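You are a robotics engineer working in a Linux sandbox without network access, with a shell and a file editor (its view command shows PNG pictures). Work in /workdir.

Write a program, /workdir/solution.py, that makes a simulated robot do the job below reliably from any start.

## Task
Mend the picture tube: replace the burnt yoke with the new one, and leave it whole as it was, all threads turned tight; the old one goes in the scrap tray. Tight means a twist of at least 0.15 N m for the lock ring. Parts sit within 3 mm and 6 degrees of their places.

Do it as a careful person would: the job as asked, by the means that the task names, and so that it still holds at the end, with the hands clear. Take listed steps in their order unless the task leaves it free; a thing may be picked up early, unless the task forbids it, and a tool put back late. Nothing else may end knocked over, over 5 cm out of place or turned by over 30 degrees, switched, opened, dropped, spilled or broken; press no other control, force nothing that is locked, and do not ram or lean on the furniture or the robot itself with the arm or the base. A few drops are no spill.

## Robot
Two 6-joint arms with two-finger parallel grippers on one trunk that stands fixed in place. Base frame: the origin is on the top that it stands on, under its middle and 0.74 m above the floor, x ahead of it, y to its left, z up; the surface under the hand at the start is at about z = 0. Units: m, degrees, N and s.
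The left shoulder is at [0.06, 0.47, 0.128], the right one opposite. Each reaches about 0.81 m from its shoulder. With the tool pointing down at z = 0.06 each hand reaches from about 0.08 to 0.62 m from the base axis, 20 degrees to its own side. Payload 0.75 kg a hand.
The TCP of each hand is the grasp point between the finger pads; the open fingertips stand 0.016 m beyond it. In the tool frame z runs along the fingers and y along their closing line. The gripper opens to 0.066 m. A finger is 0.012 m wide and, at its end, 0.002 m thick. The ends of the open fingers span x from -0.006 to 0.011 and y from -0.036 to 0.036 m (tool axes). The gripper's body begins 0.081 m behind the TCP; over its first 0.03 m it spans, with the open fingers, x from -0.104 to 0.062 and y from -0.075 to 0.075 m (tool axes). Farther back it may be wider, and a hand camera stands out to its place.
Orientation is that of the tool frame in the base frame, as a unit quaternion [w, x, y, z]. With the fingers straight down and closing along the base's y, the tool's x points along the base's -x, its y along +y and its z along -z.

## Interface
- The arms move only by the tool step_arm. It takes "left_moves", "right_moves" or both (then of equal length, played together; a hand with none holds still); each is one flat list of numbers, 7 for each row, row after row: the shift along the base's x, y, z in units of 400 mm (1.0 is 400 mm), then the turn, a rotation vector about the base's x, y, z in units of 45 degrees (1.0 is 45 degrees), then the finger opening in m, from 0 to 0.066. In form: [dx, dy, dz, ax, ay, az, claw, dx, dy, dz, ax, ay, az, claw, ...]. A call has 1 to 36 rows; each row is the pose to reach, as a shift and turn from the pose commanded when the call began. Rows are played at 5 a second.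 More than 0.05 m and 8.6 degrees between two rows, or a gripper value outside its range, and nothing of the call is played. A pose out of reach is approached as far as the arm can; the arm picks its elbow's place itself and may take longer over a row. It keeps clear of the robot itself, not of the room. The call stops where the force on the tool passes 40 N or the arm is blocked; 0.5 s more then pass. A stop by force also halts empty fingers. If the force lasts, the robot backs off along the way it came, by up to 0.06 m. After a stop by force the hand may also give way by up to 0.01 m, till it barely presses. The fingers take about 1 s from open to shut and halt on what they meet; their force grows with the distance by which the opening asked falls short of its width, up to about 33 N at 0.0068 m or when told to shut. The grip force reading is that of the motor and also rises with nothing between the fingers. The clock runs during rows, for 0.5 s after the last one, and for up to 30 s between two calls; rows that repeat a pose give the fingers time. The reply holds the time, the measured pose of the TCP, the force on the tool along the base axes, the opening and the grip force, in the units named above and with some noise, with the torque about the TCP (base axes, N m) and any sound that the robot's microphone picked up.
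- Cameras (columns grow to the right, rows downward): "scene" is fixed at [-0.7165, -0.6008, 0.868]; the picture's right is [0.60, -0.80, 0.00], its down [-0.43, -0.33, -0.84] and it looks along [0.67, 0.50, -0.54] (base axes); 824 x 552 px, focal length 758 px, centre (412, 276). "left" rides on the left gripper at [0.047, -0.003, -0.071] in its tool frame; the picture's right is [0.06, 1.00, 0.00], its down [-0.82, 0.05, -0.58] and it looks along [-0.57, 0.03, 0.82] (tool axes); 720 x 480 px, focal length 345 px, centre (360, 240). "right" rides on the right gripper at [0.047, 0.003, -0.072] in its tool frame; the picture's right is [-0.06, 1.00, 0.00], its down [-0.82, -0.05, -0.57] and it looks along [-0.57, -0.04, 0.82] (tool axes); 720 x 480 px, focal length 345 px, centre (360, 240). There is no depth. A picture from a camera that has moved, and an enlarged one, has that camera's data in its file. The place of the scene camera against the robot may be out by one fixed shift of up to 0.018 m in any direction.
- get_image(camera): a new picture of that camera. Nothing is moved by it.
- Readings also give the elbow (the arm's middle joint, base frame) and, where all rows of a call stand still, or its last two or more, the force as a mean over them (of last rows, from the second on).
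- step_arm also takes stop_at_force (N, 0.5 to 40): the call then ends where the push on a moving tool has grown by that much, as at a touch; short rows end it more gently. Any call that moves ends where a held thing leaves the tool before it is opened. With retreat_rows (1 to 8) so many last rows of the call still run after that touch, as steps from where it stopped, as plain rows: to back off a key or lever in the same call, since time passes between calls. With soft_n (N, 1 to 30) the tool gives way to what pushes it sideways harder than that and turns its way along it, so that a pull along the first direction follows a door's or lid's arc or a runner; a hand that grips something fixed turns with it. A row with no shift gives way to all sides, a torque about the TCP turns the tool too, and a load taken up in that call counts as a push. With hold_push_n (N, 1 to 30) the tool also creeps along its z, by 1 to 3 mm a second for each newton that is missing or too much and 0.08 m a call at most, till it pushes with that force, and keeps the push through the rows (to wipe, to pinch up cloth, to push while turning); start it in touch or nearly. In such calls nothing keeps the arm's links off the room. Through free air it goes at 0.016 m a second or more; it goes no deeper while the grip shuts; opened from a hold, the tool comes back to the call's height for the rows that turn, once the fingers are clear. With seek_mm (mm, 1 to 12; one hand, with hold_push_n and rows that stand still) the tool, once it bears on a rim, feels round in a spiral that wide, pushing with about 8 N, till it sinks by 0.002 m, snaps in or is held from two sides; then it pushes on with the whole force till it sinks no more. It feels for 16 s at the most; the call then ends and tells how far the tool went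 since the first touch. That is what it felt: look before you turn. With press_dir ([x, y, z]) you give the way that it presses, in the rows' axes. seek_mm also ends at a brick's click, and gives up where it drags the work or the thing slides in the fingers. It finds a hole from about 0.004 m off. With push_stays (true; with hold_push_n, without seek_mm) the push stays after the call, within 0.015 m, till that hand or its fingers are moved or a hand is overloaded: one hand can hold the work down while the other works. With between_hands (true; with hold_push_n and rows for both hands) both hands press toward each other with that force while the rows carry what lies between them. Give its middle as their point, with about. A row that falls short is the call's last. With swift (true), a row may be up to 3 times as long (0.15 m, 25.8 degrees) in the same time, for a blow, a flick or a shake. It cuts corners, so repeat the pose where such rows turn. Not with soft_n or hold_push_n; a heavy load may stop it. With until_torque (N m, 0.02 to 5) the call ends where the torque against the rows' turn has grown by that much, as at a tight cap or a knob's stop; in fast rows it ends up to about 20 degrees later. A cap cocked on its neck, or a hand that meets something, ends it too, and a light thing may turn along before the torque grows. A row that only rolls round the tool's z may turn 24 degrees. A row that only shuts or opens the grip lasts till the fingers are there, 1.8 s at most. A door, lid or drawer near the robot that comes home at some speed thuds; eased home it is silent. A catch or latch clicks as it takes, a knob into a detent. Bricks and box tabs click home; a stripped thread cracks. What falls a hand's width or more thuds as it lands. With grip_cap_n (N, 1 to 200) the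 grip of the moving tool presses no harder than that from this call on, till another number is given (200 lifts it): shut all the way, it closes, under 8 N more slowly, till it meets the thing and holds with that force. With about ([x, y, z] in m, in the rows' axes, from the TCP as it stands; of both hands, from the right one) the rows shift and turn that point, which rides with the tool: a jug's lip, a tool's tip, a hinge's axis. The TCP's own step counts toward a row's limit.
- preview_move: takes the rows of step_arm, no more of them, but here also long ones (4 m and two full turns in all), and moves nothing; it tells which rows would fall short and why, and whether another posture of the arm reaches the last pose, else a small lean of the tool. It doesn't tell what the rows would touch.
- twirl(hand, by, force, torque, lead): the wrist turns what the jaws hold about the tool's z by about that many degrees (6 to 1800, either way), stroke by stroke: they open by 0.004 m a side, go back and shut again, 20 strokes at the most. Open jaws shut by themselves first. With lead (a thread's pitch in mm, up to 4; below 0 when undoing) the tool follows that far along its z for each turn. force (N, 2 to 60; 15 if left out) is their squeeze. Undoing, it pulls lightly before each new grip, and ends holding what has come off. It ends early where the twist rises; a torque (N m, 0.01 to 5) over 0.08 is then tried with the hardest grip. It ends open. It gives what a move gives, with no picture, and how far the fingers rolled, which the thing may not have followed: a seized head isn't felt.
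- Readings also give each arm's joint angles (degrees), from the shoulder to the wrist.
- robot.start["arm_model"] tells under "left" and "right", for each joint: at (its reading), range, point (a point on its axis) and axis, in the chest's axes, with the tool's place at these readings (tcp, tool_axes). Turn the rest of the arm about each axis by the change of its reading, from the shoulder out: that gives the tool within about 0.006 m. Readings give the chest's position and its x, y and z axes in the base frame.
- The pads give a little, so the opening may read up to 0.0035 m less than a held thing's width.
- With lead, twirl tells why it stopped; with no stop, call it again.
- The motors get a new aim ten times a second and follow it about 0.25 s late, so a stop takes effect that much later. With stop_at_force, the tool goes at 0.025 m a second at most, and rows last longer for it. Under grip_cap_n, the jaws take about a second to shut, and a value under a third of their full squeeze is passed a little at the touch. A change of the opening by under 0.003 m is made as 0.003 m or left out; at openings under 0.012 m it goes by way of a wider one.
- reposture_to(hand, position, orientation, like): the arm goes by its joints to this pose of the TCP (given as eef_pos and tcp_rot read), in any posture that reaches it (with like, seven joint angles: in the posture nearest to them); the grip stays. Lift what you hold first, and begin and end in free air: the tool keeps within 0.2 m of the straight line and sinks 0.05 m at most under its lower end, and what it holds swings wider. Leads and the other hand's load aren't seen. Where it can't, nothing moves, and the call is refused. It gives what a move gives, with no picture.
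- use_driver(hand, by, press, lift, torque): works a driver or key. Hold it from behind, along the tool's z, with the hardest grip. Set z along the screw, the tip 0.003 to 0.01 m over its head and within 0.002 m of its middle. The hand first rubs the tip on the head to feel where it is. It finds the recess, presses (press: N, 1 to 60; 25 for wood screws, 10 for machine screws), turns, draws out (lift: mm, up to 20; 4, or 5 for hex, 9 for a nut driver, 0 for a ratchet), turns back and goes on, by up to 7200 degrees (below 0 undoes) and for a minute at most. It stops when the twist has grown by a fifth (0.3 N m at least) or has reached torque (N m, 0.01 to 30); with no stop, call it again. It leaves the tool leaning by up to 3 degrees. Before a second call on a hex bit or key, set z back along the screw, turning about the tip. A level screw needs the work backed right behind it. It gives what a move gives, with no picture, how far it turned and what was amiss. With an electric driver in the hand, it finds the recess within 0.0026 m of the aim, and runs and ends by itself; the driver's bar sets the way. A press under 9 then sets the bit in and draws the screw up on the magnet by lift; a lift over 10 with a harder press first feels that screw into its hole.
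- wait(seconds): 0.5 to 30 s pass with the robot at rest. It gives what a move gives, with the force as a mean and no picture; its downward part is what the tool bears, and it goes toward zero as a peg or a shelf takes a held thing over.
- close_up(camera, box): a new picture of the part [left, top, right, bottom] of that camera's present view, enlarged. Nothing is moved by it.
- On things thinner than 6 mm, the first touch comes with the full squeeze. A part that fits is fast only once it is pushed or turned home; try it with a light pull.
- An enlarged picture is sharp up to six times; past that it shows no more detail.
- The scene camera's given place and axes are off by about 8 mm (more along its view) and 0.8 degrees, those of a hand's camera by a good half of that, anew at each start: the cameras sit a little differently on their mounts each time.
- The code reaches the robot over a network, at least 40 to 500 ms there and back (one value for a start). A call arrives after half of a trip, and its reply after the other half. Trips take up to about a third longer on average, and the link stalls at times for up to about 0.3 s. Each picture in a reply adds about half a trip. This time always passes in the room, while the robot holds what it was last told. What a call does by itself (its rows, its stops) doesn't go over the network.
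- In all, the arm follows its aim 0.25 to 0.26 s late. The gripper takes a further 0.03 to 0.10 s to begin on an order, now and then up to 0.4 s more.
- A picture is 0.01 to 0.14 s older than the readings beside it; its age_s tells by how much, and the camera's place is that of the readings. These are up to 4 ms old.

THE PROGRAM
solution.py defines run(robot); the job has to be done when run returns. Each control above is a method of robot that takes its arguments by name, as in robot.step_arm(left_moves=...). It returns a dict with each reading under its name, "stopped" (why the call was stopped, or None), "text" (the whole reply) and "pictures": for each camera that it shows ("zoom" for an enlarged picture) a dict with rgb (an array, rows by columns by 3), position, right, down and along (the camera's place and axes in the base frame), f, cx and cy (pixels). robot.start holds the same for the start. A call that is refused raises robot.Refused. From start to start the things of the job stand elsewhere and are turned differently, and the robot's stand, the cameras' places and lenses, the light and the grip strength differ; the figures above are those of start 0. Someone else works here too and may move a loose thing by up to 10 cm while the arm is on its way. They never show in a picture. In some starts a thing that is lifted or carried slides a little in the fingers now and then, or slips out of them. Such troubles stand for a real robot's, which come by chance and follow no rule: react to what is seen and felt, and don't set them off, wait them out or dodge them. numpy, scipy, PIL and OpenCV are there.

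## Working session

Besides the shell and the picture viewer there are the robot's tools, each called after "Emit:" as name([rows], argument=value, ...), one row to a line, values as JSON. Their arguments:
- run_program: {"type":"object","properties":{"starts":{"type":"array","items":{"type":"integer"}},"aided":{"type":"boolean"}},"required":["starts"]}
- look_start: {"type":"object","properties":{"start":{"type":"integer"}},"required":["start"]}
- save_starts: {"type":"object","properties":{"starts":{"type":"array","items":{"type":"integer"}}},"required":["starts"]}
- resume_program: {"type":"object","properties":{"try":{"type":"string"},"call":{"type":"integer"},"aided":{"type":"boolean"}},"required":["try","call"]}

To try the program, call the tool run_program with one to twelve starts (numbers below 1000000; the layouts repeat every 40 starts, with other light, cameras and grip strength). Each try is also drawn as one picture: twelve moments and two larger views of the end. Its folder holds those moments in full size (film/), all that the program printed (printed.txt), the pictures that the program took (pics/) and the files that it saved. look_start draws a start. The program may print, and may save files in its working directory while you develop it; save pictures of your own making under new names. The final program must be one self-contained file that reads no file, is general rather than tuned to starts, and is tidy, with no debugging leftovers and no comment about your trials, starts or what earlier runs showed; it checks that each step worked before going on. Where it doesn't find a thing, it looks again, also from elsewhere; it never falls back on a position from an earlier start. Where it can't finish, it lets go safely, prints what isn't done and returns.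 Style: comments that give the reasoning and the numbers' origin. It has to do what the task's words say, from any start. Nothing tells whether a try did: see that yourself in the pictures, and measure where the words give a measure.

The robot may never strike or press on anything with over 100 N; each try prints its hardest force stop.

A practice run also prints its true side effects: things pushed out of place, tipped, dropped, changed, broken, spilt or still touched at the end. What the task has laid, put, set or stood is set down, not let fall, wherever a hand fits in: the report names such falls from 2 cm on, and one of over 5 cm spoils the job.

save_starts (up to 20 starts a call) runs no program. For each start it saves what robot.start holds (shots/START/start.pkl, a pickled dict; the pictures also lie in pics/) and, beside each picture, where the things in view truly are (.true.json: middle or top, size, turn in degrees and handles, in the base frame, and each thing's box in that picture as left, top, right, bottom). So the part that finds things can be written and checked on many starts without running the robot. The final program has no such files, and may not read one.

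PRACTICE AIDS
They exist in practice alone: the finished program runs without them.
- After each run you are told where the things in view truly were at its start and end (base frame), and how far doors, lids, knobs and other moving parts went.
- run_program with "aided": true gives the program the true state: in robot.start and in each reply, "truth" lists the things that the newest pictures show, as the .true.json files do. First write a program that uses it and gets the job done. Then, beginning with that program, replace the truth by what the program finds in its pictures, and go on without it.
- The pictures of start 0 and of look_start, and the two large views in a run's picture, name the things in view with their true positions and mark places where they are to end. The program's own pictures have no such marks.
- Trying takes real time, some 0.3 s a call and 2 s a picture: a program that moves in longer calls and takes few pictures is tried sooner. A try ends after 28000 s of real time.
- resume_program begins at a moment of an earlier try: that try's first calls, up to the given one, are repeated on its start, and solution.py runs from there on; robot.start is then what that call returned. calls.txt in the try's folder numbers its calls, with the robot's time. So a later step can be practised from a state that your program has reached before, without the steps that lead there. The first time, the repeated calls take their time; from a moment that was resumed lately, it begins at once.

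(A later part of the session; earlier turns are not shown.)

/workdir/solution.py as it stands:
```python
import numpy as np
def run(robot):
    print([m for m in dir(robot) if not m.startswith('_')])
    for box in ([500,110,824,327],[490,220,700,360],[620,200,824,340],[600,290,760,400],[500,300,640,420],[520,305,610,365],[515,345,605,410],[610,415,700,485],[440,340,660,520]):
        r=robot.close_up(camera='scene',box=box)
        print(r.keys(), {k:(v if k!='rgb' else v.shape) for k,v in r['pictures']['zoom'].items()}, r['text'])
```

Emit:
run_program(starts=[24], aided=true)

```text
start 24: the program ran to its end; ended at 2 s after 9 calls; force stops 0; side effects: none; picture: runs/005_start24/film.png
truly, at the start (base frame, m): new yoke middle [0.202, -0.231, 0.022], turned 28.0 degrees; red magnet ring middle [0.17, -0.1, 0.133], turned -90.0 degrees; green magnet ring middle [0.17, -0.1, 0.141], turned -90.0 degrees; blue magnet ring middle [0.17, -0.1, 0.149], turned -90.0 degrees; lock ring middle [0.17, -0.1, 0.159], turned -90.0 degrees; neck board middle [0.17, -0.1, 0.186], turned -90.0 degrees; burnt yoke middle [0.17, -0.1, 0.107], turned -90.0 degrees; scrap top [0.09, 0.23, 0.004], turned -90.0 degrees; leaflet middle [0.425, -0.147, 0.133], turned -102.0 degrees; green peg middle [0.37, 0.24, 0.008], turned -169.0 degrees; wire reel middle [0.585, 0.42, 0.015], turned -86.0 degrees
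truly, at the end (base frame, m): new yoke middle [0.202, -0.231, 0.022], turned 28.0 degrees; red magnet ring middle [0.17, -0.1, 0.133], turned -90.0 degrees; green magnet ring middle [0.17, -0.1, 0.141], turned -90.0 degrees; blue magnet ring middle [0.17, -0.1, 0.149], turned -90.0 degrees; lock ring middle [0.17, -0.1, 0.159], turned -90.0 degrees; neck board middle [0.17, -0.1, 0.186], turned -90.0 degrees; burnt yoke middle [0.17, -0.1, 0.107], turned -90.0 degrees; scrap top [0.09, 0.23, 0.004], turned -90.0 degrees; leaflet middle [0.425, -0.147, 0.133], turned -102.0 degrees; green peg middle [0.37, 0.24, 0.008], turned -169.0 degrees; wire reel middle [0.585, 0.42, 0.015], turned -86.0 degrees
 3.94 times; it has an f, cx and cy of its own
dict_keys(['stopped', 'text', '5.02 times; it has an f, cx and cy of its own', 'truth', 'pictures']) {'position': array([-0.475 , -0.2901,  0.7992]), 'right': array([ 0.5105, -0.8599,  0.    ]), 'down': array([-0.5333, -0.3166, -0.7845]), 'along': array([ 0.6746,  0.4005, -0.6201]), 'f': 3805.3, 'cx': -932.9, 'cy': -70.3, 'age_s': 0.084, 'rgb': (552, 824, 3)} 5.02 times; it has an f, cx and cy of its own
dict_keys(['stopped', 'text', '4.60 times; it has an f, cx and cy of its own', 'truth', 'pictures']) {'position': array([-0.475 , -0.2901,  0.7992]), 'right': array([ 0.5105, -0.8599,  0.    ]), 'down': array([-0.5333, -0.3166, -0.7845]), 'along': array([ 0.6746,  0.4005, -0.6201]), 'f': 3488.2, 'cx': -314.8, 'cy': -110.4, 'age_s': 0.105, 'rgb': (552, 824, 3)} 4.60 times; it has an f, cx and cy of its own
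dict_keys(['stopped', 'text', '9.16 times; it has an f, cx and cy of its own', 'truth', 'pictures']) {'position': array([-0.475 , -0.2901,  0.7992]), 'right': array([ 0.5105, -0.8599,  0.    ]), 'down': array([-0.5333, -0.3166, -0.7845]), 'along': array([ 0.6746,  0.4005, -0.6201]), 'f': 6942.7, 'cx': -988.8, 'cy': -264.2, 'age_s': 0.069, 'rgb': (552, 824, 3)} 9.16 times; it has an f, cx and cy of its own
dict_keys(['stopped', 'text', '8.49 times; it has an f, cx and cy of its own', 'truth', 'pictures']) {'position': array([-0.475 , -0.2901,  0.7992]), 'right': array([ 0.5105, -0.8599,  0.    ]), 'down': array([-0.5333, -0.3166, -0.7845]), 'along': array([ 0.6746,  0.4005, -0.6201]), 'f': 6439.7, 'cx': -844.9, 'cy': -586.0, 'age_s': 0.109, 'rgb': (552, 824, 3)} 8.49 times; it has an f, cx and cy of its own
dict_keys(['stopped', 'text', '7.89 times; it has an f, cx and cy of its own', 'truth', 'pictures']) {'position': array([-0.475 , -0.2901,  0.7992]), 'right': array([ 0.5105, -0.8599,  0.    ]), 'down': array([-0.5333, -0.3166, -0.7845]), 'along': array([ 0.6746,  0.4005, -0.6201]), 'f': 5979.8, 'cx': -1504.2, 'cy': -1096.1, 'age_s': 0.12, 'rgb': (552, 824, 3)} 7.89 times; it has an f, cx and cy of its own
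dict_keys(['stopped', 'text', '3.07 times; it has an f, cx and cy of its own', 'truth', 'pictures']) {'position': array([-0.475 , -0.2901,  0.7992]), 'right': array([ 0.5105, -0.8599,  0.    ]), 'down': array([-0.5333, -0.3166, -0.7845]), 'along': array([ 0.6746,  0.4005, -0.6201]), 'f': 2325.5, 'cx': -11.2, 'cy': -196.3, 'age_s': 0.103, 'rgb': (552, 824, 3)} 3.07 times; it has an f, cx and cy of its own
```

```bash
cd /workdir; ls -R runs/005_start24; head -c 1500 runs/005_start24/printed.txt; cat runs/005_start24/calls.txt
```

```text
runs/005_start24:
calls.txt
film
film.png
pics
printed.txt
solution.py

runs/005_start24/film:
00_0s.png
01_0s.png
02_0s.png
03_0s.png
04_0s.png
05_0s.png
06_2s.png
07_2s.png
08_2s.png
09_2s.png
10_2s.png
11_2s.png

runs/005_start24/pics:
000_left.json
000_left.png
000_right.json
000_right.png
000_scene.json
000_scene.png
001_zoom.json
001_zoom.png
002_zoom.json
002_zoom.png
003_zoom.json
003_zoom.png
004_zoom.json
004_zoom.png
005_zoom.json
005_zoom.png
006_zoom.json
006_zoom.png
007_zoom.json
007_zoom.png
008_zoom.json
008_zoom.png
009_zoom.json
009_zoom.png
['Refused', 'start']
dict_keys(['stopped', 'text', '2.54 times; it has an f, cx and cy of its own', 'truth', 'pictures']) {'position': array([-0.475 , -0.2901,  0.7992]), 'right': array([ 0.5105, -0.8599,  0.    ]), 'down': array([-0.5333, -0.3166, -0.7845]), 'along': array([ 0.6746,  0.4005, -0.6201]), 'f': 1928.5, 'cx': -223.8, 'cy': 422.2, 'age_s': 0.069, 'rgb': (552, 824, 3)} 2.54 times; it has an f, cx and cy of its own
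dict_keys(['stopped', 'text', '3.92 times; it has an f, cx and cy of its own', 'truth', 'pictures']) {'position': array([-0.475 , -0.2901,  0.7992]), 'right': array([ 0.5105, -0.8599,  0.    ]), 'down': array([-0.5333, -0.3166, -0.7845]), 'along': array([ 0.6746,  0.4005, -0.6201]), 'f': 2975.4, 'cx': -306.1, 'cy': 221.1, 'age_s': 0.08, 'rgb': (552, 824, 3)} 3.92 times; it has an f, cx and cy of its own
dict_keys(['stopped', 'text', '3.94 times; it has an f, cx and cy of its own', 'truth', 'pictures']) {'position': array([-0.475 , -0.2901,  0.7992]), 'right': array([ 0.5105, -0.8599,  0.    ]), 'down': array([-0.5333, -0.3166, -0.7845]), 'along': array([ 0.6746,  0.4005, -0.6201]), 'f': 2989.9, 'cx': -800.5, 'cy': 299.7, 'age_s': 0.11, 'rgb': (552, 824, 3)} 3.94 times; it has an f, cx and cy of its own
dict_keys(['stopped', 'text', '5.02 times; it has an f, cx and cy of its own', 'truth', 'pictures']) {'position': array([-0.475 , -0.2901,  0.7992]), 'right': array([ 0.5105, -0.8599,  0.    ]), 'down': array([-0.5333, -0.3166, -0.7845]), 'along': array([ 01 0.1 s close_up
2 0.4 s close_up
3 0.6 s close_up
4 0.8 s close_up
5 1.1 s close_up
6 1.3 s close_up
7 1.5 s close_up
8 1.7 s close_up
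9 2.0 s close_up
```

```bash
cd /workdir; cat > my/mont.py <<'EOF'
import sys
from PIL import Image, ImageDraw
def mont(files,out,cols=2,w=None):
    ims=[Image.open(f).convert('RGB') for f in files]
    if w: ims=[i.resize((w,int(i.height*w/i.width)),Image.LANCZOS) for i in ims]
    W=max(i.width for i in ims);H=max(i.height for i in ims)
    rows=(len(ims)+cols-1)//cols
    M=Image.new('RGB',(W*cols,H*rows))
    d=ImageDraw.Draw(M)
    for k,i in enumerate(ims):
        M.paste(i,((k%cols)*W,(k//cols)*H)); d.text(((k%cols)*W+3,(k//cols)*H+3),'/'.join(files[k].split('/')[-3:]),fill=(255,0,255))
    M.save(out)
if __name__=='__main__':
    mont(sys.argv[4:],sys.argv[1],int(sys.argv[2]),int(sys.argv[3]) or None)
EOF
python3 my/mont.py my/a.png 2 0 runs/005_start24/pics/00{2,3,4,6,7,8}_zoom.png
```

```text
(no output)
```

View /workdir/my/a.png

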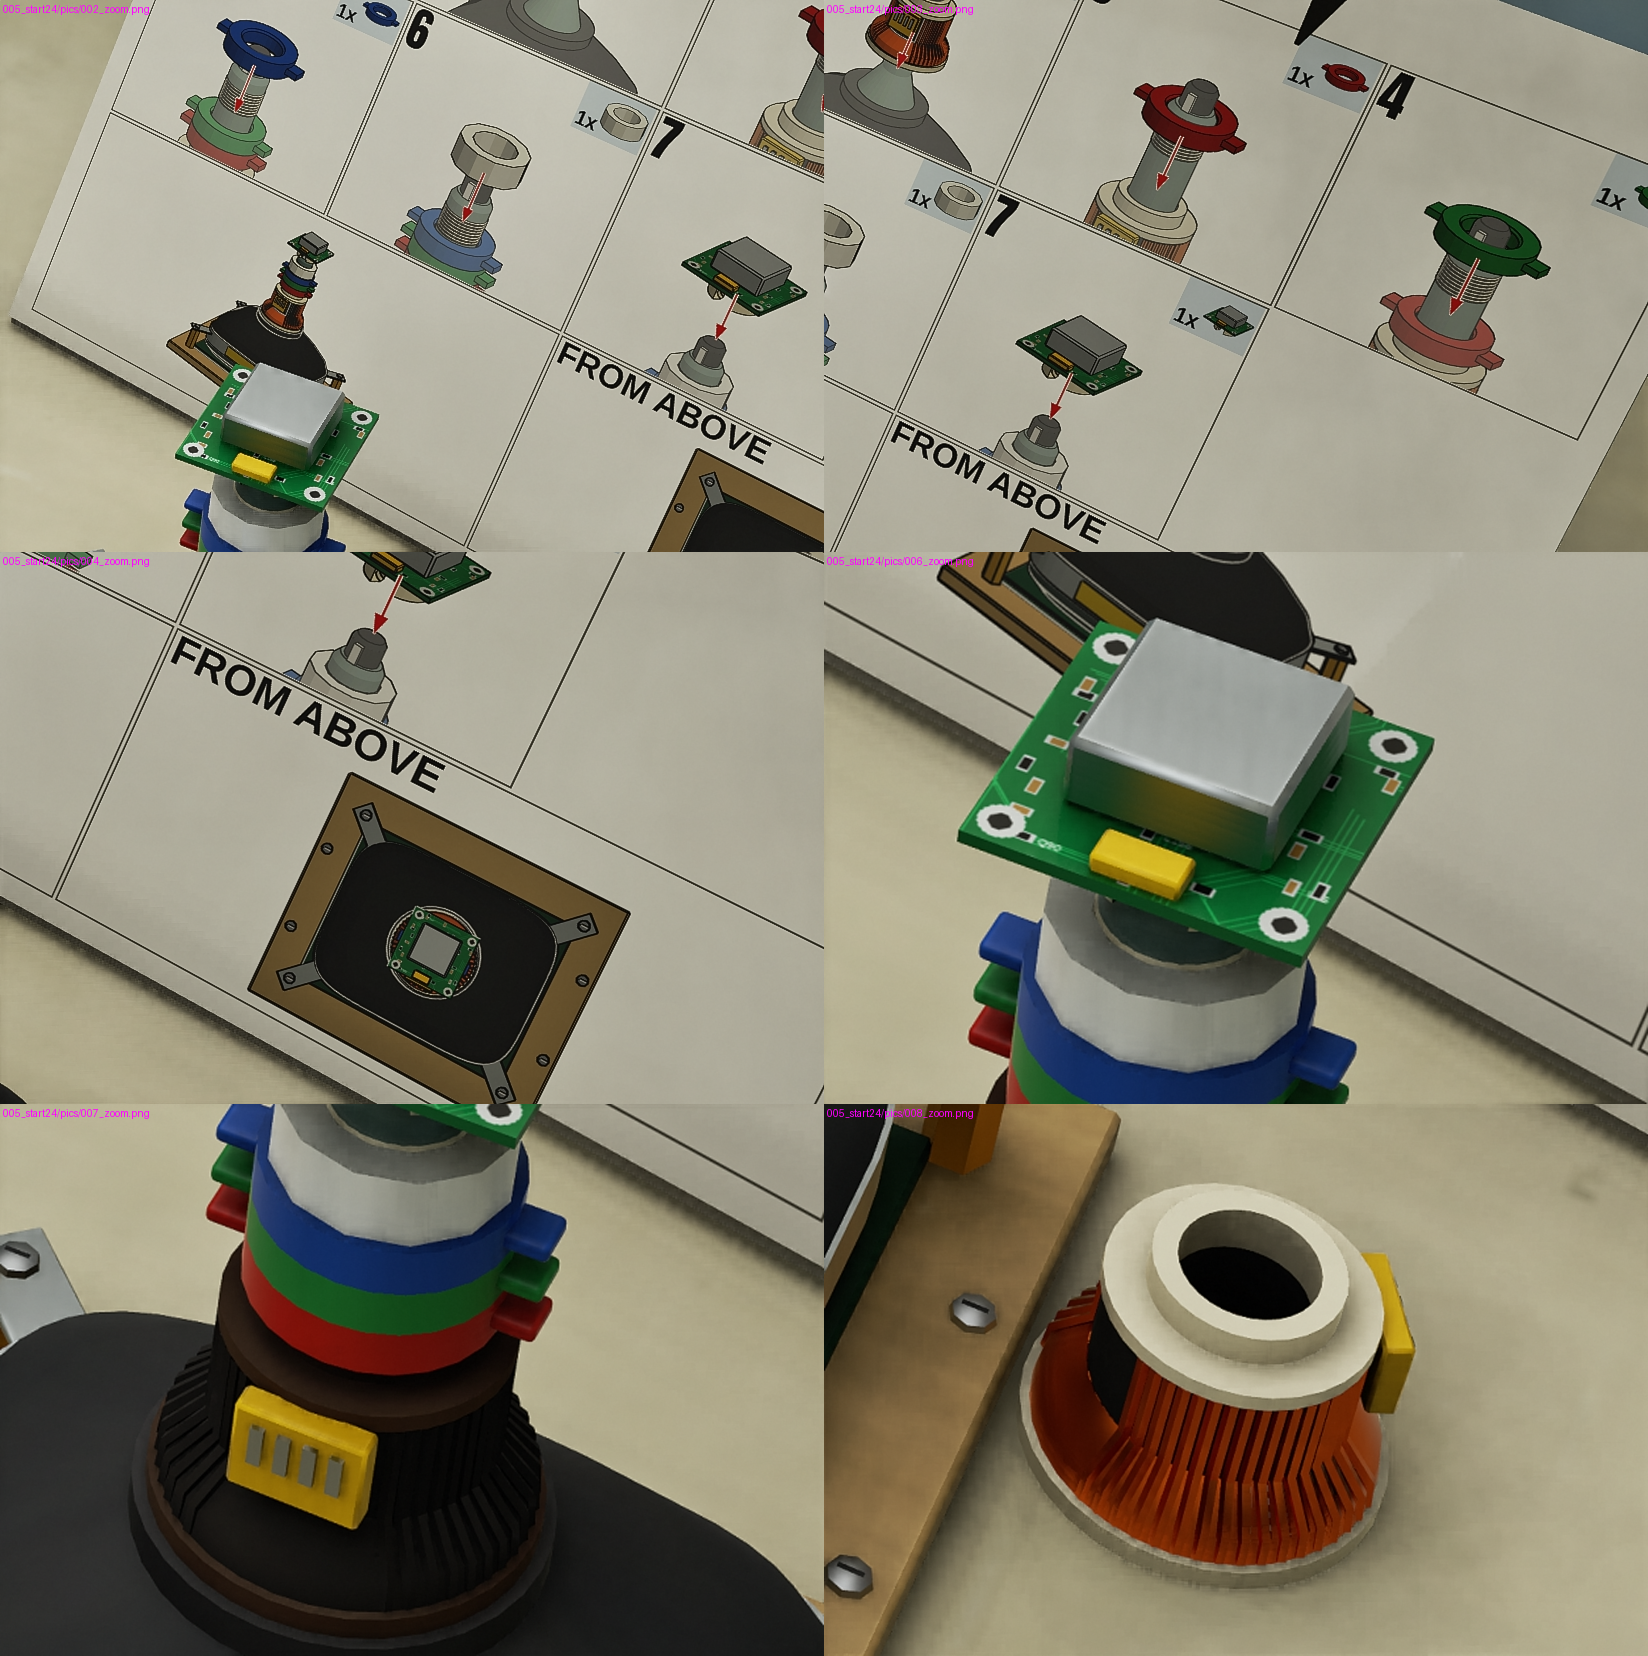

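```bash
cd /workdir; cat > my/lib0.py <<'EOF'
import numpy as np, pickle
from scipy.spatial.transform import Rotation as Rot
np.set_printoptions(precision=4,suppress=True,linewidth=200)
def q2R(q): return Rot.from_quat([q[1],q[2],q[3],q[0]]).as_matrix()
def Rz(d): return Rot.from_euler('z',d,degrees=True).as_matrix()
def Ry(d): return Rot.from_euler('y',d,degrees=True).as_matrix()
def Rx(d): return Rot.from_euler('x',d,degrees=True).as_matrix()
DOWN=np.diag([-1.,1,-1])
class Arm:
    def __init__(s,robot,side):
        s.robot=robot; s.side=side; s.read(robot.start); s.claw=s.width if s.width>0.06 else 0.0; s.log=[]
    def read(s,r):
        s.r=r; h=s.side
        s.p=np.array(r[h+'_eef_pos']); s.R=q2R(r[h+'_tcp_rot']); s.F=np.array(r[h+'_force']); s.T=np.array(r[h+'_torque'])
        s.width=r[h+'_gripper_width']; s.q=np.array(r[h+'_joint angles'])
    def rel(s,d=(0,0,0),w=(0,0,0),claw=None,v=0.03,vr=7.5,hold=1,**kw):
        d=np.array(d,float); w=np.array(w,float)
        if claw is not None: s.claw=min(claw,0.066)
        n=int(max(1,np.ceil(np.linalg.norm(d)/v),np.ceil(np.linalg.norm(w)/vr)))
        rows=[]
        for k in list(range(1,n+1))+[n]*hold:
            rows+=list(d*k/n/0.4)+list(w*k/n/45)+[s.claw]
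        r=s.robot.step_arm(**{s.side+'_moves':[float(x) for x in rows]},**kw); s.read(r); return r
    def go(s,p,R,n=1,**kw):
        for i in range(n):
            r=s.rel(np.array(p)-s.p,Rot.from_matrix(R@s.R.T).as_rotvec(degrees=True),**kw)
            print('go',np.array(p),'err mm',(s.p-p)*1000,'deg',Rot.from_matrix(s.R@R.T).as_rotvec(degrees=True),'F',s.F,r['stopped'],list(r.get('pictures',{})))
        return r
EOF
cat my/lib0.py > solution.py; cat >> solution.py <<'EOF'
def run(robot):
    a=Arm(robot,'right'); L=[]
    def snap():
        r=robot.get_image(camera='right'); print(r.keys())
        L.append(dict(p=a.p,R=a.R,q=a.q,pic=r['pictures']['right'],truth=r.get('truth')))
    r=a.go([0.17,-0.2,0.34],DOWN,n=3); print(r['text']); snap()
    a.go([0.12,-0.1,0.32],DOWN,n=2); snap()
    a.go([0.17,-0.1,0.26],DOWN,n=2); snap()
    a.go([0.17,-0.1,0.225],DOWN,n=3); snap()
    a.go([0.17,-0.1,0.26],Rz(45)@DOWN,n=2); snap()
    a.go([0.17,-0.1,0.26],Rz(90)@DOWN,n=2); snap()
    a.go([0.17,-0.1,0.26],Rz(135)@DOWN,n=2); snap()
    a.go([0.17,-0.1,0.26],Rz(180)@DOWN,n=2); snap()
    a.go([0.17,-0.15,0.30],Rz(90)@DOWN,n=2); snap()
    a.go([0.17,-0.15,0.28],Rz(90)@Ry(25)@DOWN,n=2); snap()
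    a.go([0.17,-0.2,0.28],Rz(90)@DOWN,n=2); snap()
    a.go([0.143,-0.3,0.2],Rz(90)@DOWN,n=2); snap()
    a.go([0.143,-0.3,0.08],Rz(90)@DOWN,n=2); snap()
    pickle.dump(L,open('L.pkl','wb'))
EOF
```

```text
(no output)
```

Emit:
run_program(starts=[0], aided=true)

```text
start 0: the program ran to its end; ended at 48 s after 41 calls; force stops 0; side effects: none; picture: runs/006_start0/film.png
truly, at the start (base frame, m): new yoke middle [0.143, -0.3, 0.022], turned 108.0 degrees; red magnet ring middle [0.17, -0.1, 0.133], turned -90.0 degrees; green magnet ring middle [0.17, -0.1, 0.141], turned -90.0 degrees; blue magnet ring middle [0.17, -0.1, 0.149], turned -90.0 degrees; lock ring middle [0.17, -0.1, 0.159], turned -90.0 degrees; neck board middle [0.17, -0.1, 0.186], turned -90.0 degrees; burnt yoke middle [0.17, -0.1, 0.107], turned -90.0 degrees; scrap top [0.09, 0.23, 0.004], turned -90.0 degrees; leaflet middle [0.423, -0.032, 0.133], turned -105.0 degrees; green peg middle [0.37, 0.24, 0.008], turned -169.0 degrees; wire reel middle [0.585, 0.42, 0.015], turned -86.0 degrees
truly, at the end (base frame, m): new yoke middle [0.143, -0.3, 0.022], turned 108.0 degrees; red magnet ring middle [0.17, -0.1, 0.133], turned -90.0 degrees; green magnet ring middle [0.17, -0.1, 0.141], turned -90.0 degrees; blue magnet ring middle [0.17, -0.1, 0.149], turned -90.0 degrees; lock ring middle [0.17, -0.1, 0.159], turned -90.0 degrees; neck board middle [0.17, -0.1, 0.186], turned -90.0 degrees; burnt yoke middle [0.17, -0.1, 0.107], turned -90.0 degrees; scrap top [0.09, 0.23, 0.004], turned -90.0 degrees; leaflet middle [0.423, -0.032, 0.133], turned -105.0 degrees; green peg middle [0.37, 0.24, 0.008], turned -169.0 degrees; wire reel middle [0.585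, 0.42, 0.015], turned -86.0 degrees
.2292  0.    ] F [1.5 3.4 2.4] None []
dict_keys(['stopped', 'text', 'taken', 'truth', 'pictures'])
go [ 0.17 -0.1   0.26] err mm [-1.6 -2.3  2.8] deg [0.4597 0.6864 0.0282] F [-1.5 -6.  -3.3] None []
go [ 0.17 -0.1   0.26] err mm [ 1.4 -0.5  0. ] deg [-0.0877  0.2117  0.0282] F [-2.3 -6.1 -2.4] None []
dict_keys(['stopped', 'text', 'taken', 'truth', 'pictures'])
go [ 0.17 -0.1   0.26] err mm [-0.1  1.3  0.7] deg [-0.081   0.5673 -0.4862] F [-1.8 -4.4 -2.9] None []
go [ 0.17 -0.1   0.26] err mm [ 0.2  1.7 -1.1] deg [-0.1621  0.4862  0.1621] F [1.2 3.8 3.3] None []
dict_keys(['stopped', 'text', 'taken', 'truth', 'pictures'])
go [ 0.17 -0.1   0.26] err mm [-0.2  1.1 -2.6] deg [-0.2918  0.4929 -0.0282] F [1.3 4.7 2.9] None []
go [ 0.17 -0.1   0.26] err mm [-0.2  0.9 -2.8] deg [-0.292   0.4931  0.0776] F [1.5 5.3 2.8] None []
dict_keys(['stopped', 'text', 'taken', 'truth', 'pictures'])
go [ 0.17 -0.1   0.26] err mm [-0.5  0.4 -2.7] deg [-0.3438  1.1459  0.4583] F [-0.7  0.1 -2.5] None []
go [ 0.17 -0.1   0.26] err mm [ 1.7 -0.3 -2.3] deg [-0.4584  0.4584 -0.1146] F [ 0.  -1.  -3.4] None []
dict_keys(['stopped', 'text', 'taken', 'truth', 'pictures'])
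go [ 0.17 -0.15  0.3 ] err mm [-1.5  1.7  2.8] deg [-2.9976 -1.7013  0.3241] F [ 0.5  2.  -2.4] None []
go [ 0.17 -0.15  0.3 ] err mm [ 0.2 -0.8  4.6] deg [ 0.2431 -0.4052 -0.4862] F [2.1 6.6 3.9] None []
dict_keys(['stopped', 'text', 'taken', 'truth', 'pictures'])
go [ 0.17 -0.15  0.28] err mm [ 0.1 -3.3  3.9] deg [ 1.1559 -0.1057  0.2725] F [-1.8 -7.7 -4.7] None []
go [ 0.17 -0.15  0.28] err mm [0.5 0.1 0.9] deg [ 0.1709 -0.0526 -0.2373] F [-1.9 -7.4 -4.6] None []
dict_keys(['stopped', 'text', 'taken', 'truth', 'pictures'])
go [ 0.17 -0.2   0.28] err mm [ 0.3  3.4 -4. ] deg [-1.2966  0.3241  0.1621] F [1.1 4.9 3.4] None []
go [ 0.17 -0.2   0.28] err mm [-0.4 -0.7  0.9] deg [-0.081  -0.081   0.1621] F [1.1 5.1 4. ] None []
dict_keys(['stopped', 'text', 'taken', 'truth', 'pictures'])
go [ 0.143 -0.3    0.2  ] err mm [-0.9 -1.3  4.1] deg [ 0.8104 -0.1621 -0.1621] F [0.  3.2 3.4] None []
go [ 0.143 -0.3    0.2  ] err mm [-1.  -1.7  1.9] deg [ 0.6483 -0.3242 -0.1621] F [1.5 1.2 2.8] None []
dict_keys(['stopped', 'text', 'taken', 'truth', 'pictures'])
go [ 0.143 -0.3    0.08 ] err mm [ 0.2 -1.   3.2] deg [ 0.2431 -0.081   0.    ] F [ 1.  -0.2  3.1] None []
go [ 0.143 -0.3    0.08 ] err mm [ 0.3  0.4 -0.3] deg [ 0.4049 -0.081   0.081 ] F [0.8 0.  3.3] None []
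dict_keys(['stopped', 'text', 'taken', 'truth', 'pictures'])
```

```bash
cd /workdir; ls runs/006_start0 runs/006_start0/pics; head -40 runs/006_start0/printed.txt; python3 my/mont.py my/a.png 3 600 runs/006_start0/pics/0{0[1-9],[1-9]?}_right.png
```

```text
runs/006_start0:
L.pkl
calls.txt
film
film.png
pics
printed.txt
solution.py

runs/006_start0/pics:
000_left.json
000_left.png
000_right.json
000_right.png
000_scene.json
000_scene.png
004_right.json
004_right.png
008_right.json
008_right.png
011_right.json
011_right.png
016_right.json
016_right.png
020_right.json
020_right.png
023_right.json
023_right.png
027_right.json
027_right.png
030_right.json
030_right.png
034_right.json
034_right.png
037_right.json
037_right.png
041_right.json
041_right.png
044_right.json
044_right.png
048_right.json
048_right.png
go [ 0.17 -0.2   0.34] err mm [-1.1 -3.2  1.2] deg [-0.573  -0.1146  0.1146] F [-0.7 -4.4 -3.5] None []
go [ 0.17 -0.2   0.34] err mm [0.4 0.8 1.6] deg [ 0.4584 -0.4584  0.1146] F [-0.4 -1.7 -0.9] None []
go [ 0.17 -0.2   0.34] err mm [-0.4  1.3  0.9] deg [ 0.3438 -0.2292 -0.3438] F [-0.3 -0.8  1.5] None []
t: 4.6
left_eef_pos: [0.3002, 0.47, 0.3476]
left_tcp_rot: [-0.004, 0.002, 1.0, 0.0]
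left_force: [0.1, -0.1, 0.4]
left_torque: [0.02, 0.01, 0.02]
left_gripper_width: 0.066
left_grip_force: 0.1
left_joint angles: [0.1, -17.9, 0.0, 85.3, 0.0, 113.0, -0.2]
left_elbow: [0.0248, 0.4701, 0.432]
right_eef_pos: [0.1696, -0.1987, 0.3409]
right_tcp_rot: [0.002, 0.003, 1.0, 0.003]
right_force: [-0.3, -0.8, 1.5]
right_torque: [-0.01, 0.01, 0.0]
right_gripper_width: 0.066
right_grip_force: 0.2
right_joint angles: [68.0, -9.2, 0.0, 78.4, 0.0, 110.4, 68.3]
right_elbow: [0.0641, -0.4598, 0.4339]
right joints allow a turn about the tool's z of: [100.0, -240.0]
chest position: [0.0, -0.0, 0.1282]
chest axes: [[1.0, 0.0, 0.0], [0.0, 1.0, 0.0], [0.0, 0.0, 1.0]]
dict_keys(['stopped', 'text', 'taken', 'truth', 'pictures'])
go [ 0.12 -0.1   0.32] err mm [ 1.5  0.9 -3.6] deg [-0.4584  0.      0.    ] F [ 0.  -6.1 -4.3] None []
go [ 0.12 -0.1   0.32] err mm [ 0.4  1.5 -0.5] deg [-0.2292  0.2292 -0.1146] F [-0.6 -5.7 -6.2] None []
dict_keys(['stopped', 'text', 'taken', 'truth', 'pictures'])
go [ 0.17 -0.1   0.26] err mm [-0.6  1.7 -8.9] deg [-1.1459  0.5729  0.1146] F [2.2 7.2 3.5] None []
go [ 0.17 -0.1   0.26] err mm [-0.8 -1.1 -1.4] deg [0.     0.1146 0.1146] F [ 1.5  2.2 -0.2] None []
dict_keys(['stopped', 'text', 'taken', 'truth', 'pictures'])
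go [ 0.17  -0.1    0.225] err mm [-0.4 -0.3  2.1] deg [0.3438 0.1146 0.    ] F [2.2 6.9 2.9] None []
go [ 0.17  -0.1    0.225] err mm [ 0.5 -1.   2.2] deg [ 0.2292 -0.3438  0.    ] F [ 1.4  2.9 -1. ] None []
go [ 0.17  -0.1    0.225] err mm [ 0.1 -1.   2.2] deg [ 0.2292 -0.2292  0.    ] F [1.5 3.4 2.4] None []
dict_keys(['stopped', 'text', 'taken', 'truth', 'pictures'])
go [ 0.17 -0.1   0.26] err mm [-1.6 -2.3  2.8] deg [0.4597 0.6864 0.0282] F [-1.5 -6.  -3.3] None []
go [ 0.17 -0.1   0.26] err mm [ 1.4 -0.5  0. ] deg [-0.0877  0.2117  0.0282] F [-2.3 -6.1 -2.4] None []
dict_keys(['stopped', 'text', 'taken', 'truth', 'pictures'])
go [ 0.17 -0.1   0.26] err mm [-0.1  1.3  0.7] deg [-0.081   0.5673 -0.4862] F [-1.8 -4.4 -2.9] None []
go [ 0.17 -0.1   0.26] err mm [ 0.2  1.7 -1.1] deg [-0.1621  0.4862  0.1621] F [1.2 3.8 3.3] None []
dict_keys(['stopped', 'text', 'taken', 'truth', 'pictures'])
```

View /workdir/my/a.png

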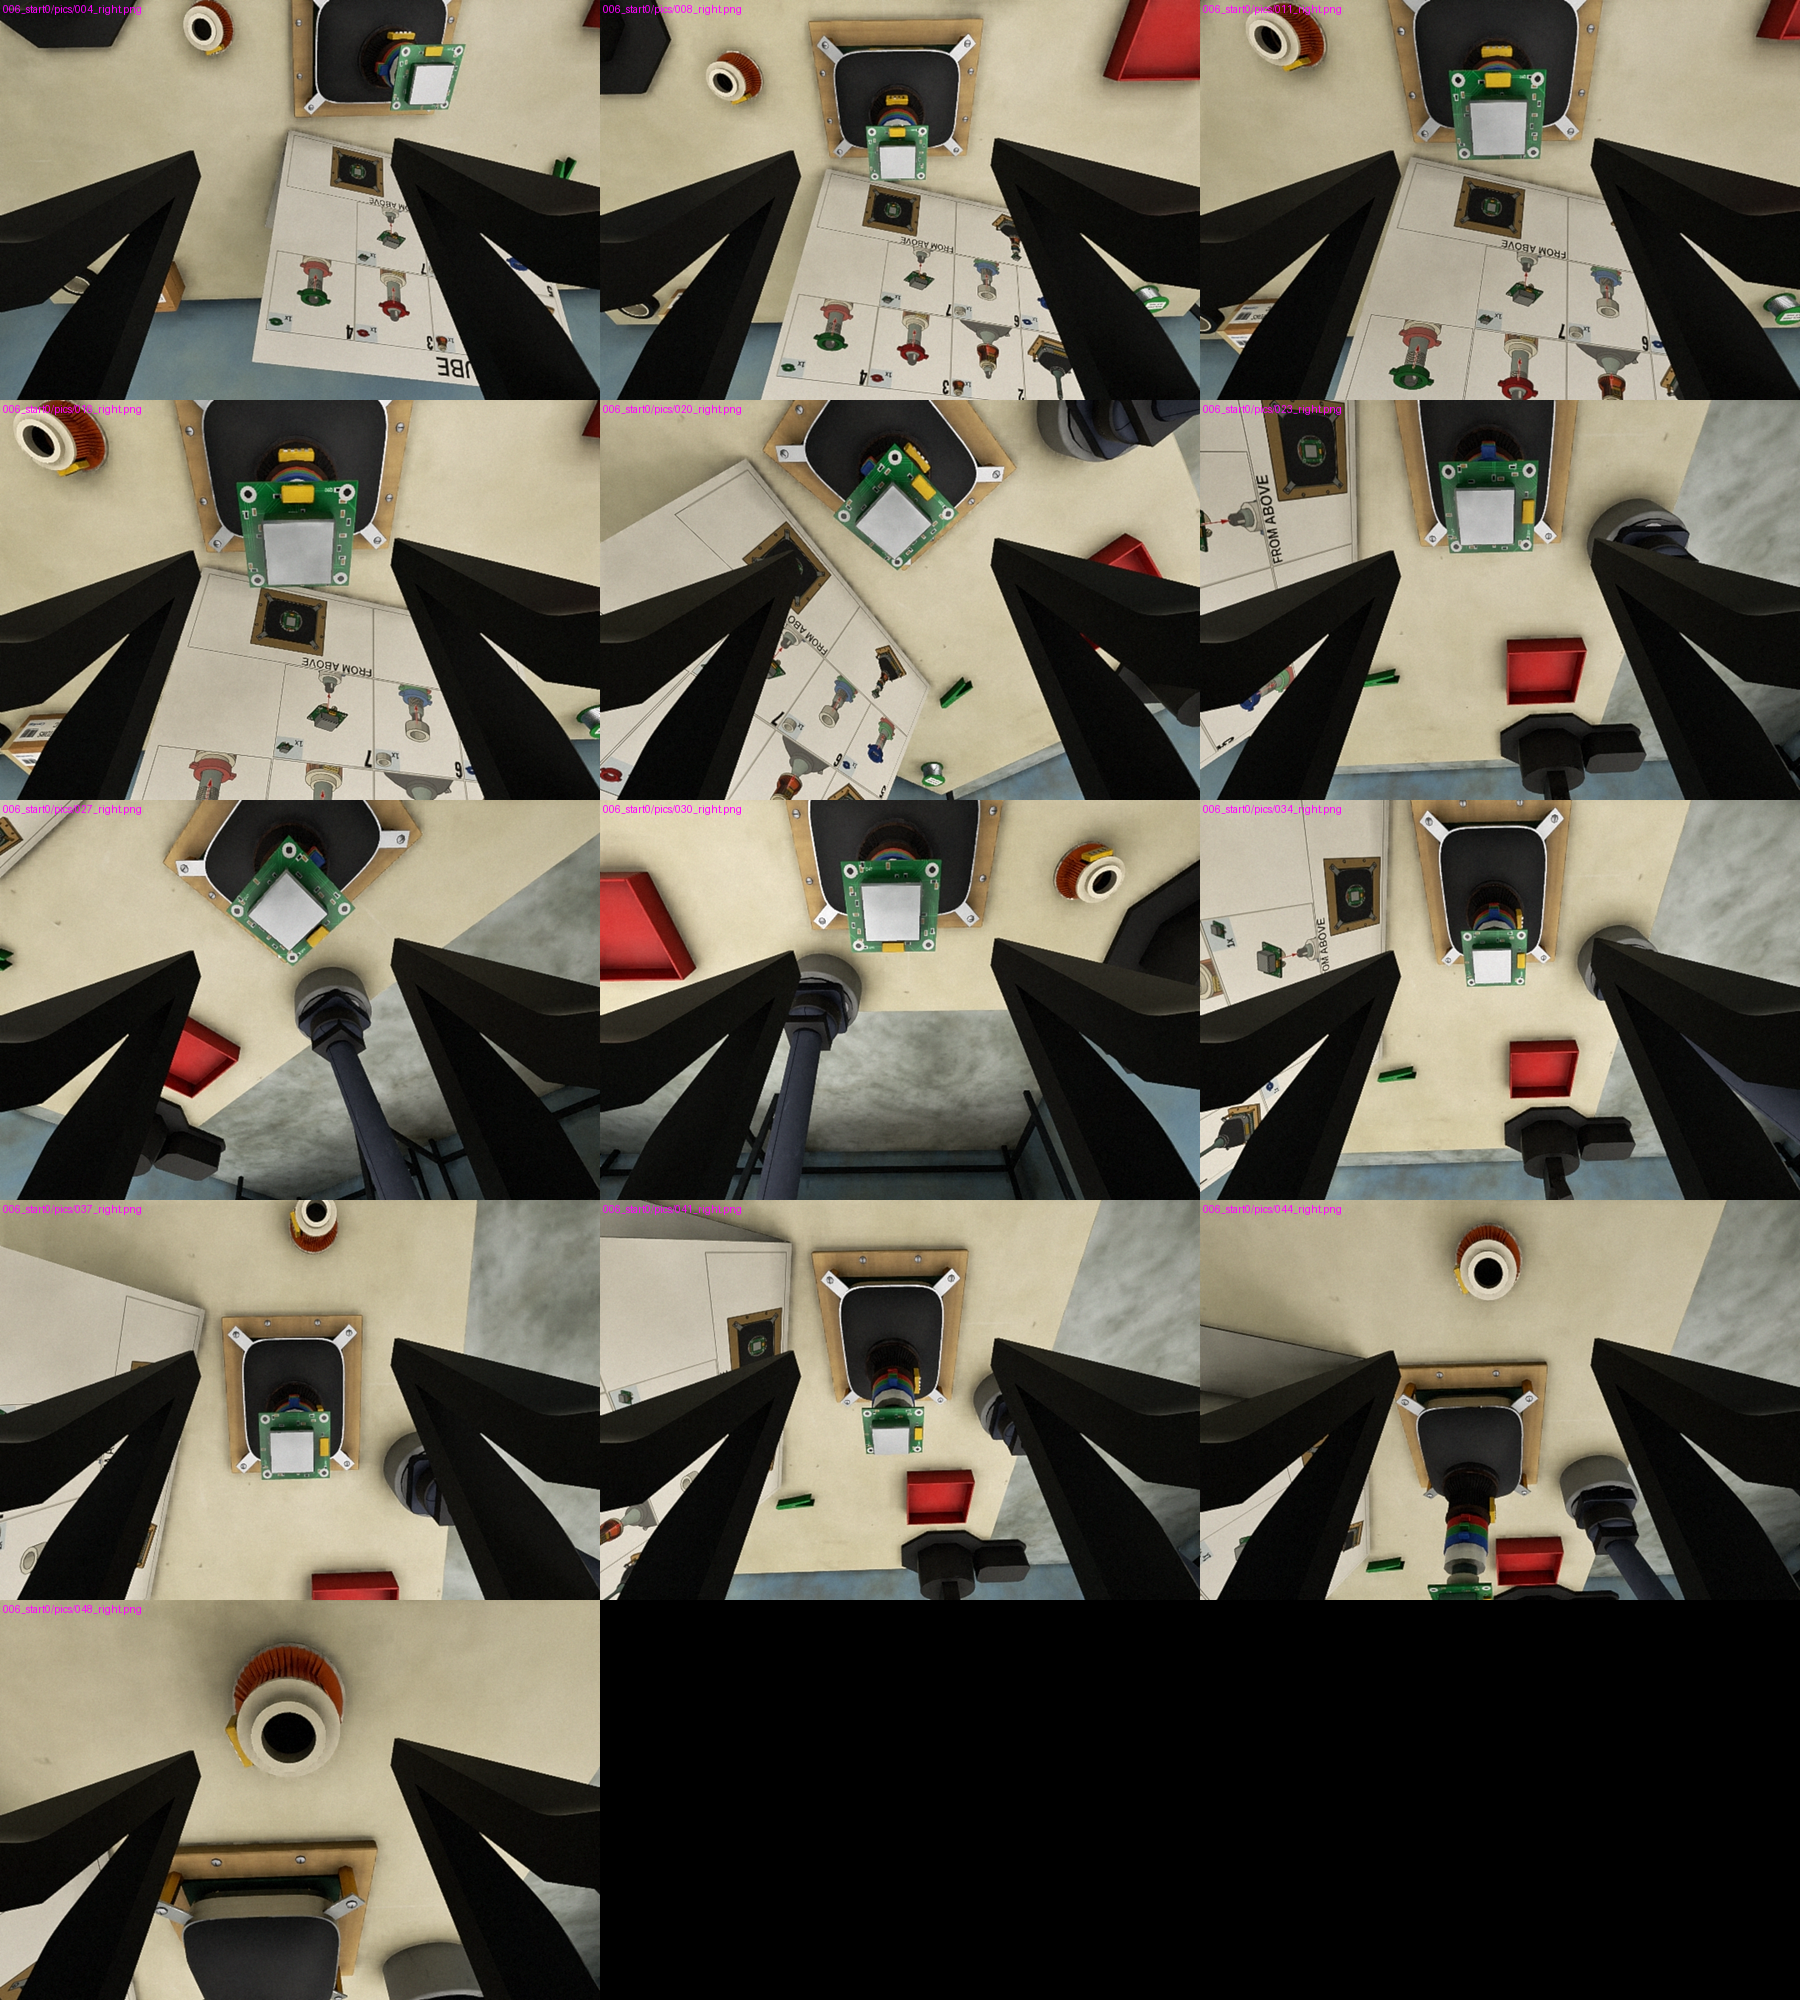

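```bash
cd /workdir; cat > my/crop.py <<'EOF'
import sys
from PIL import Image, ImageDraw
def crop(f,box,s,out,step=20):
    im=Image.open(f).convert('RGB').crop(box); im=im.resize((im.width*s,im.height*s),Image.BICUBIC)
    d=ImageDraw.Draw(im)
    for x in range((box[0]//step+1)*step,box[2],step):
        d.line([((x-box[0])*s,0),((x-box[0])*s,8)],fill=(255,0,255)); d.text(((x-box[0])*s+2,8),str(x),fill=(255,0,255))
    for y in range((box[1]//step+1)*step,box[3],step):
        d.line([(0,(y-box[1])*s),(8,(y-box[1])*s)],fill=(255,0,255)); d.text((9,(y-box[1])*s),str(y),fill=(255,0,255))
    im.save(out)
if __name__=='__main__':
    crop(sys.argv[1],[int(x) for x in sys.argv[2:6]],int(sys.argv[6]),sys.argv[7] if len(sys.argv)>7 else 'my/a.png')
EOF
python3 my/crop.py runs/006_start0/pics/008_right.png 230 0 490 240 4 my/a.png; python3 my/crop.py runs/006_start0/pics/044_right.png 210 170 450 480 3 my/b.png
```

```text
(no output)
```

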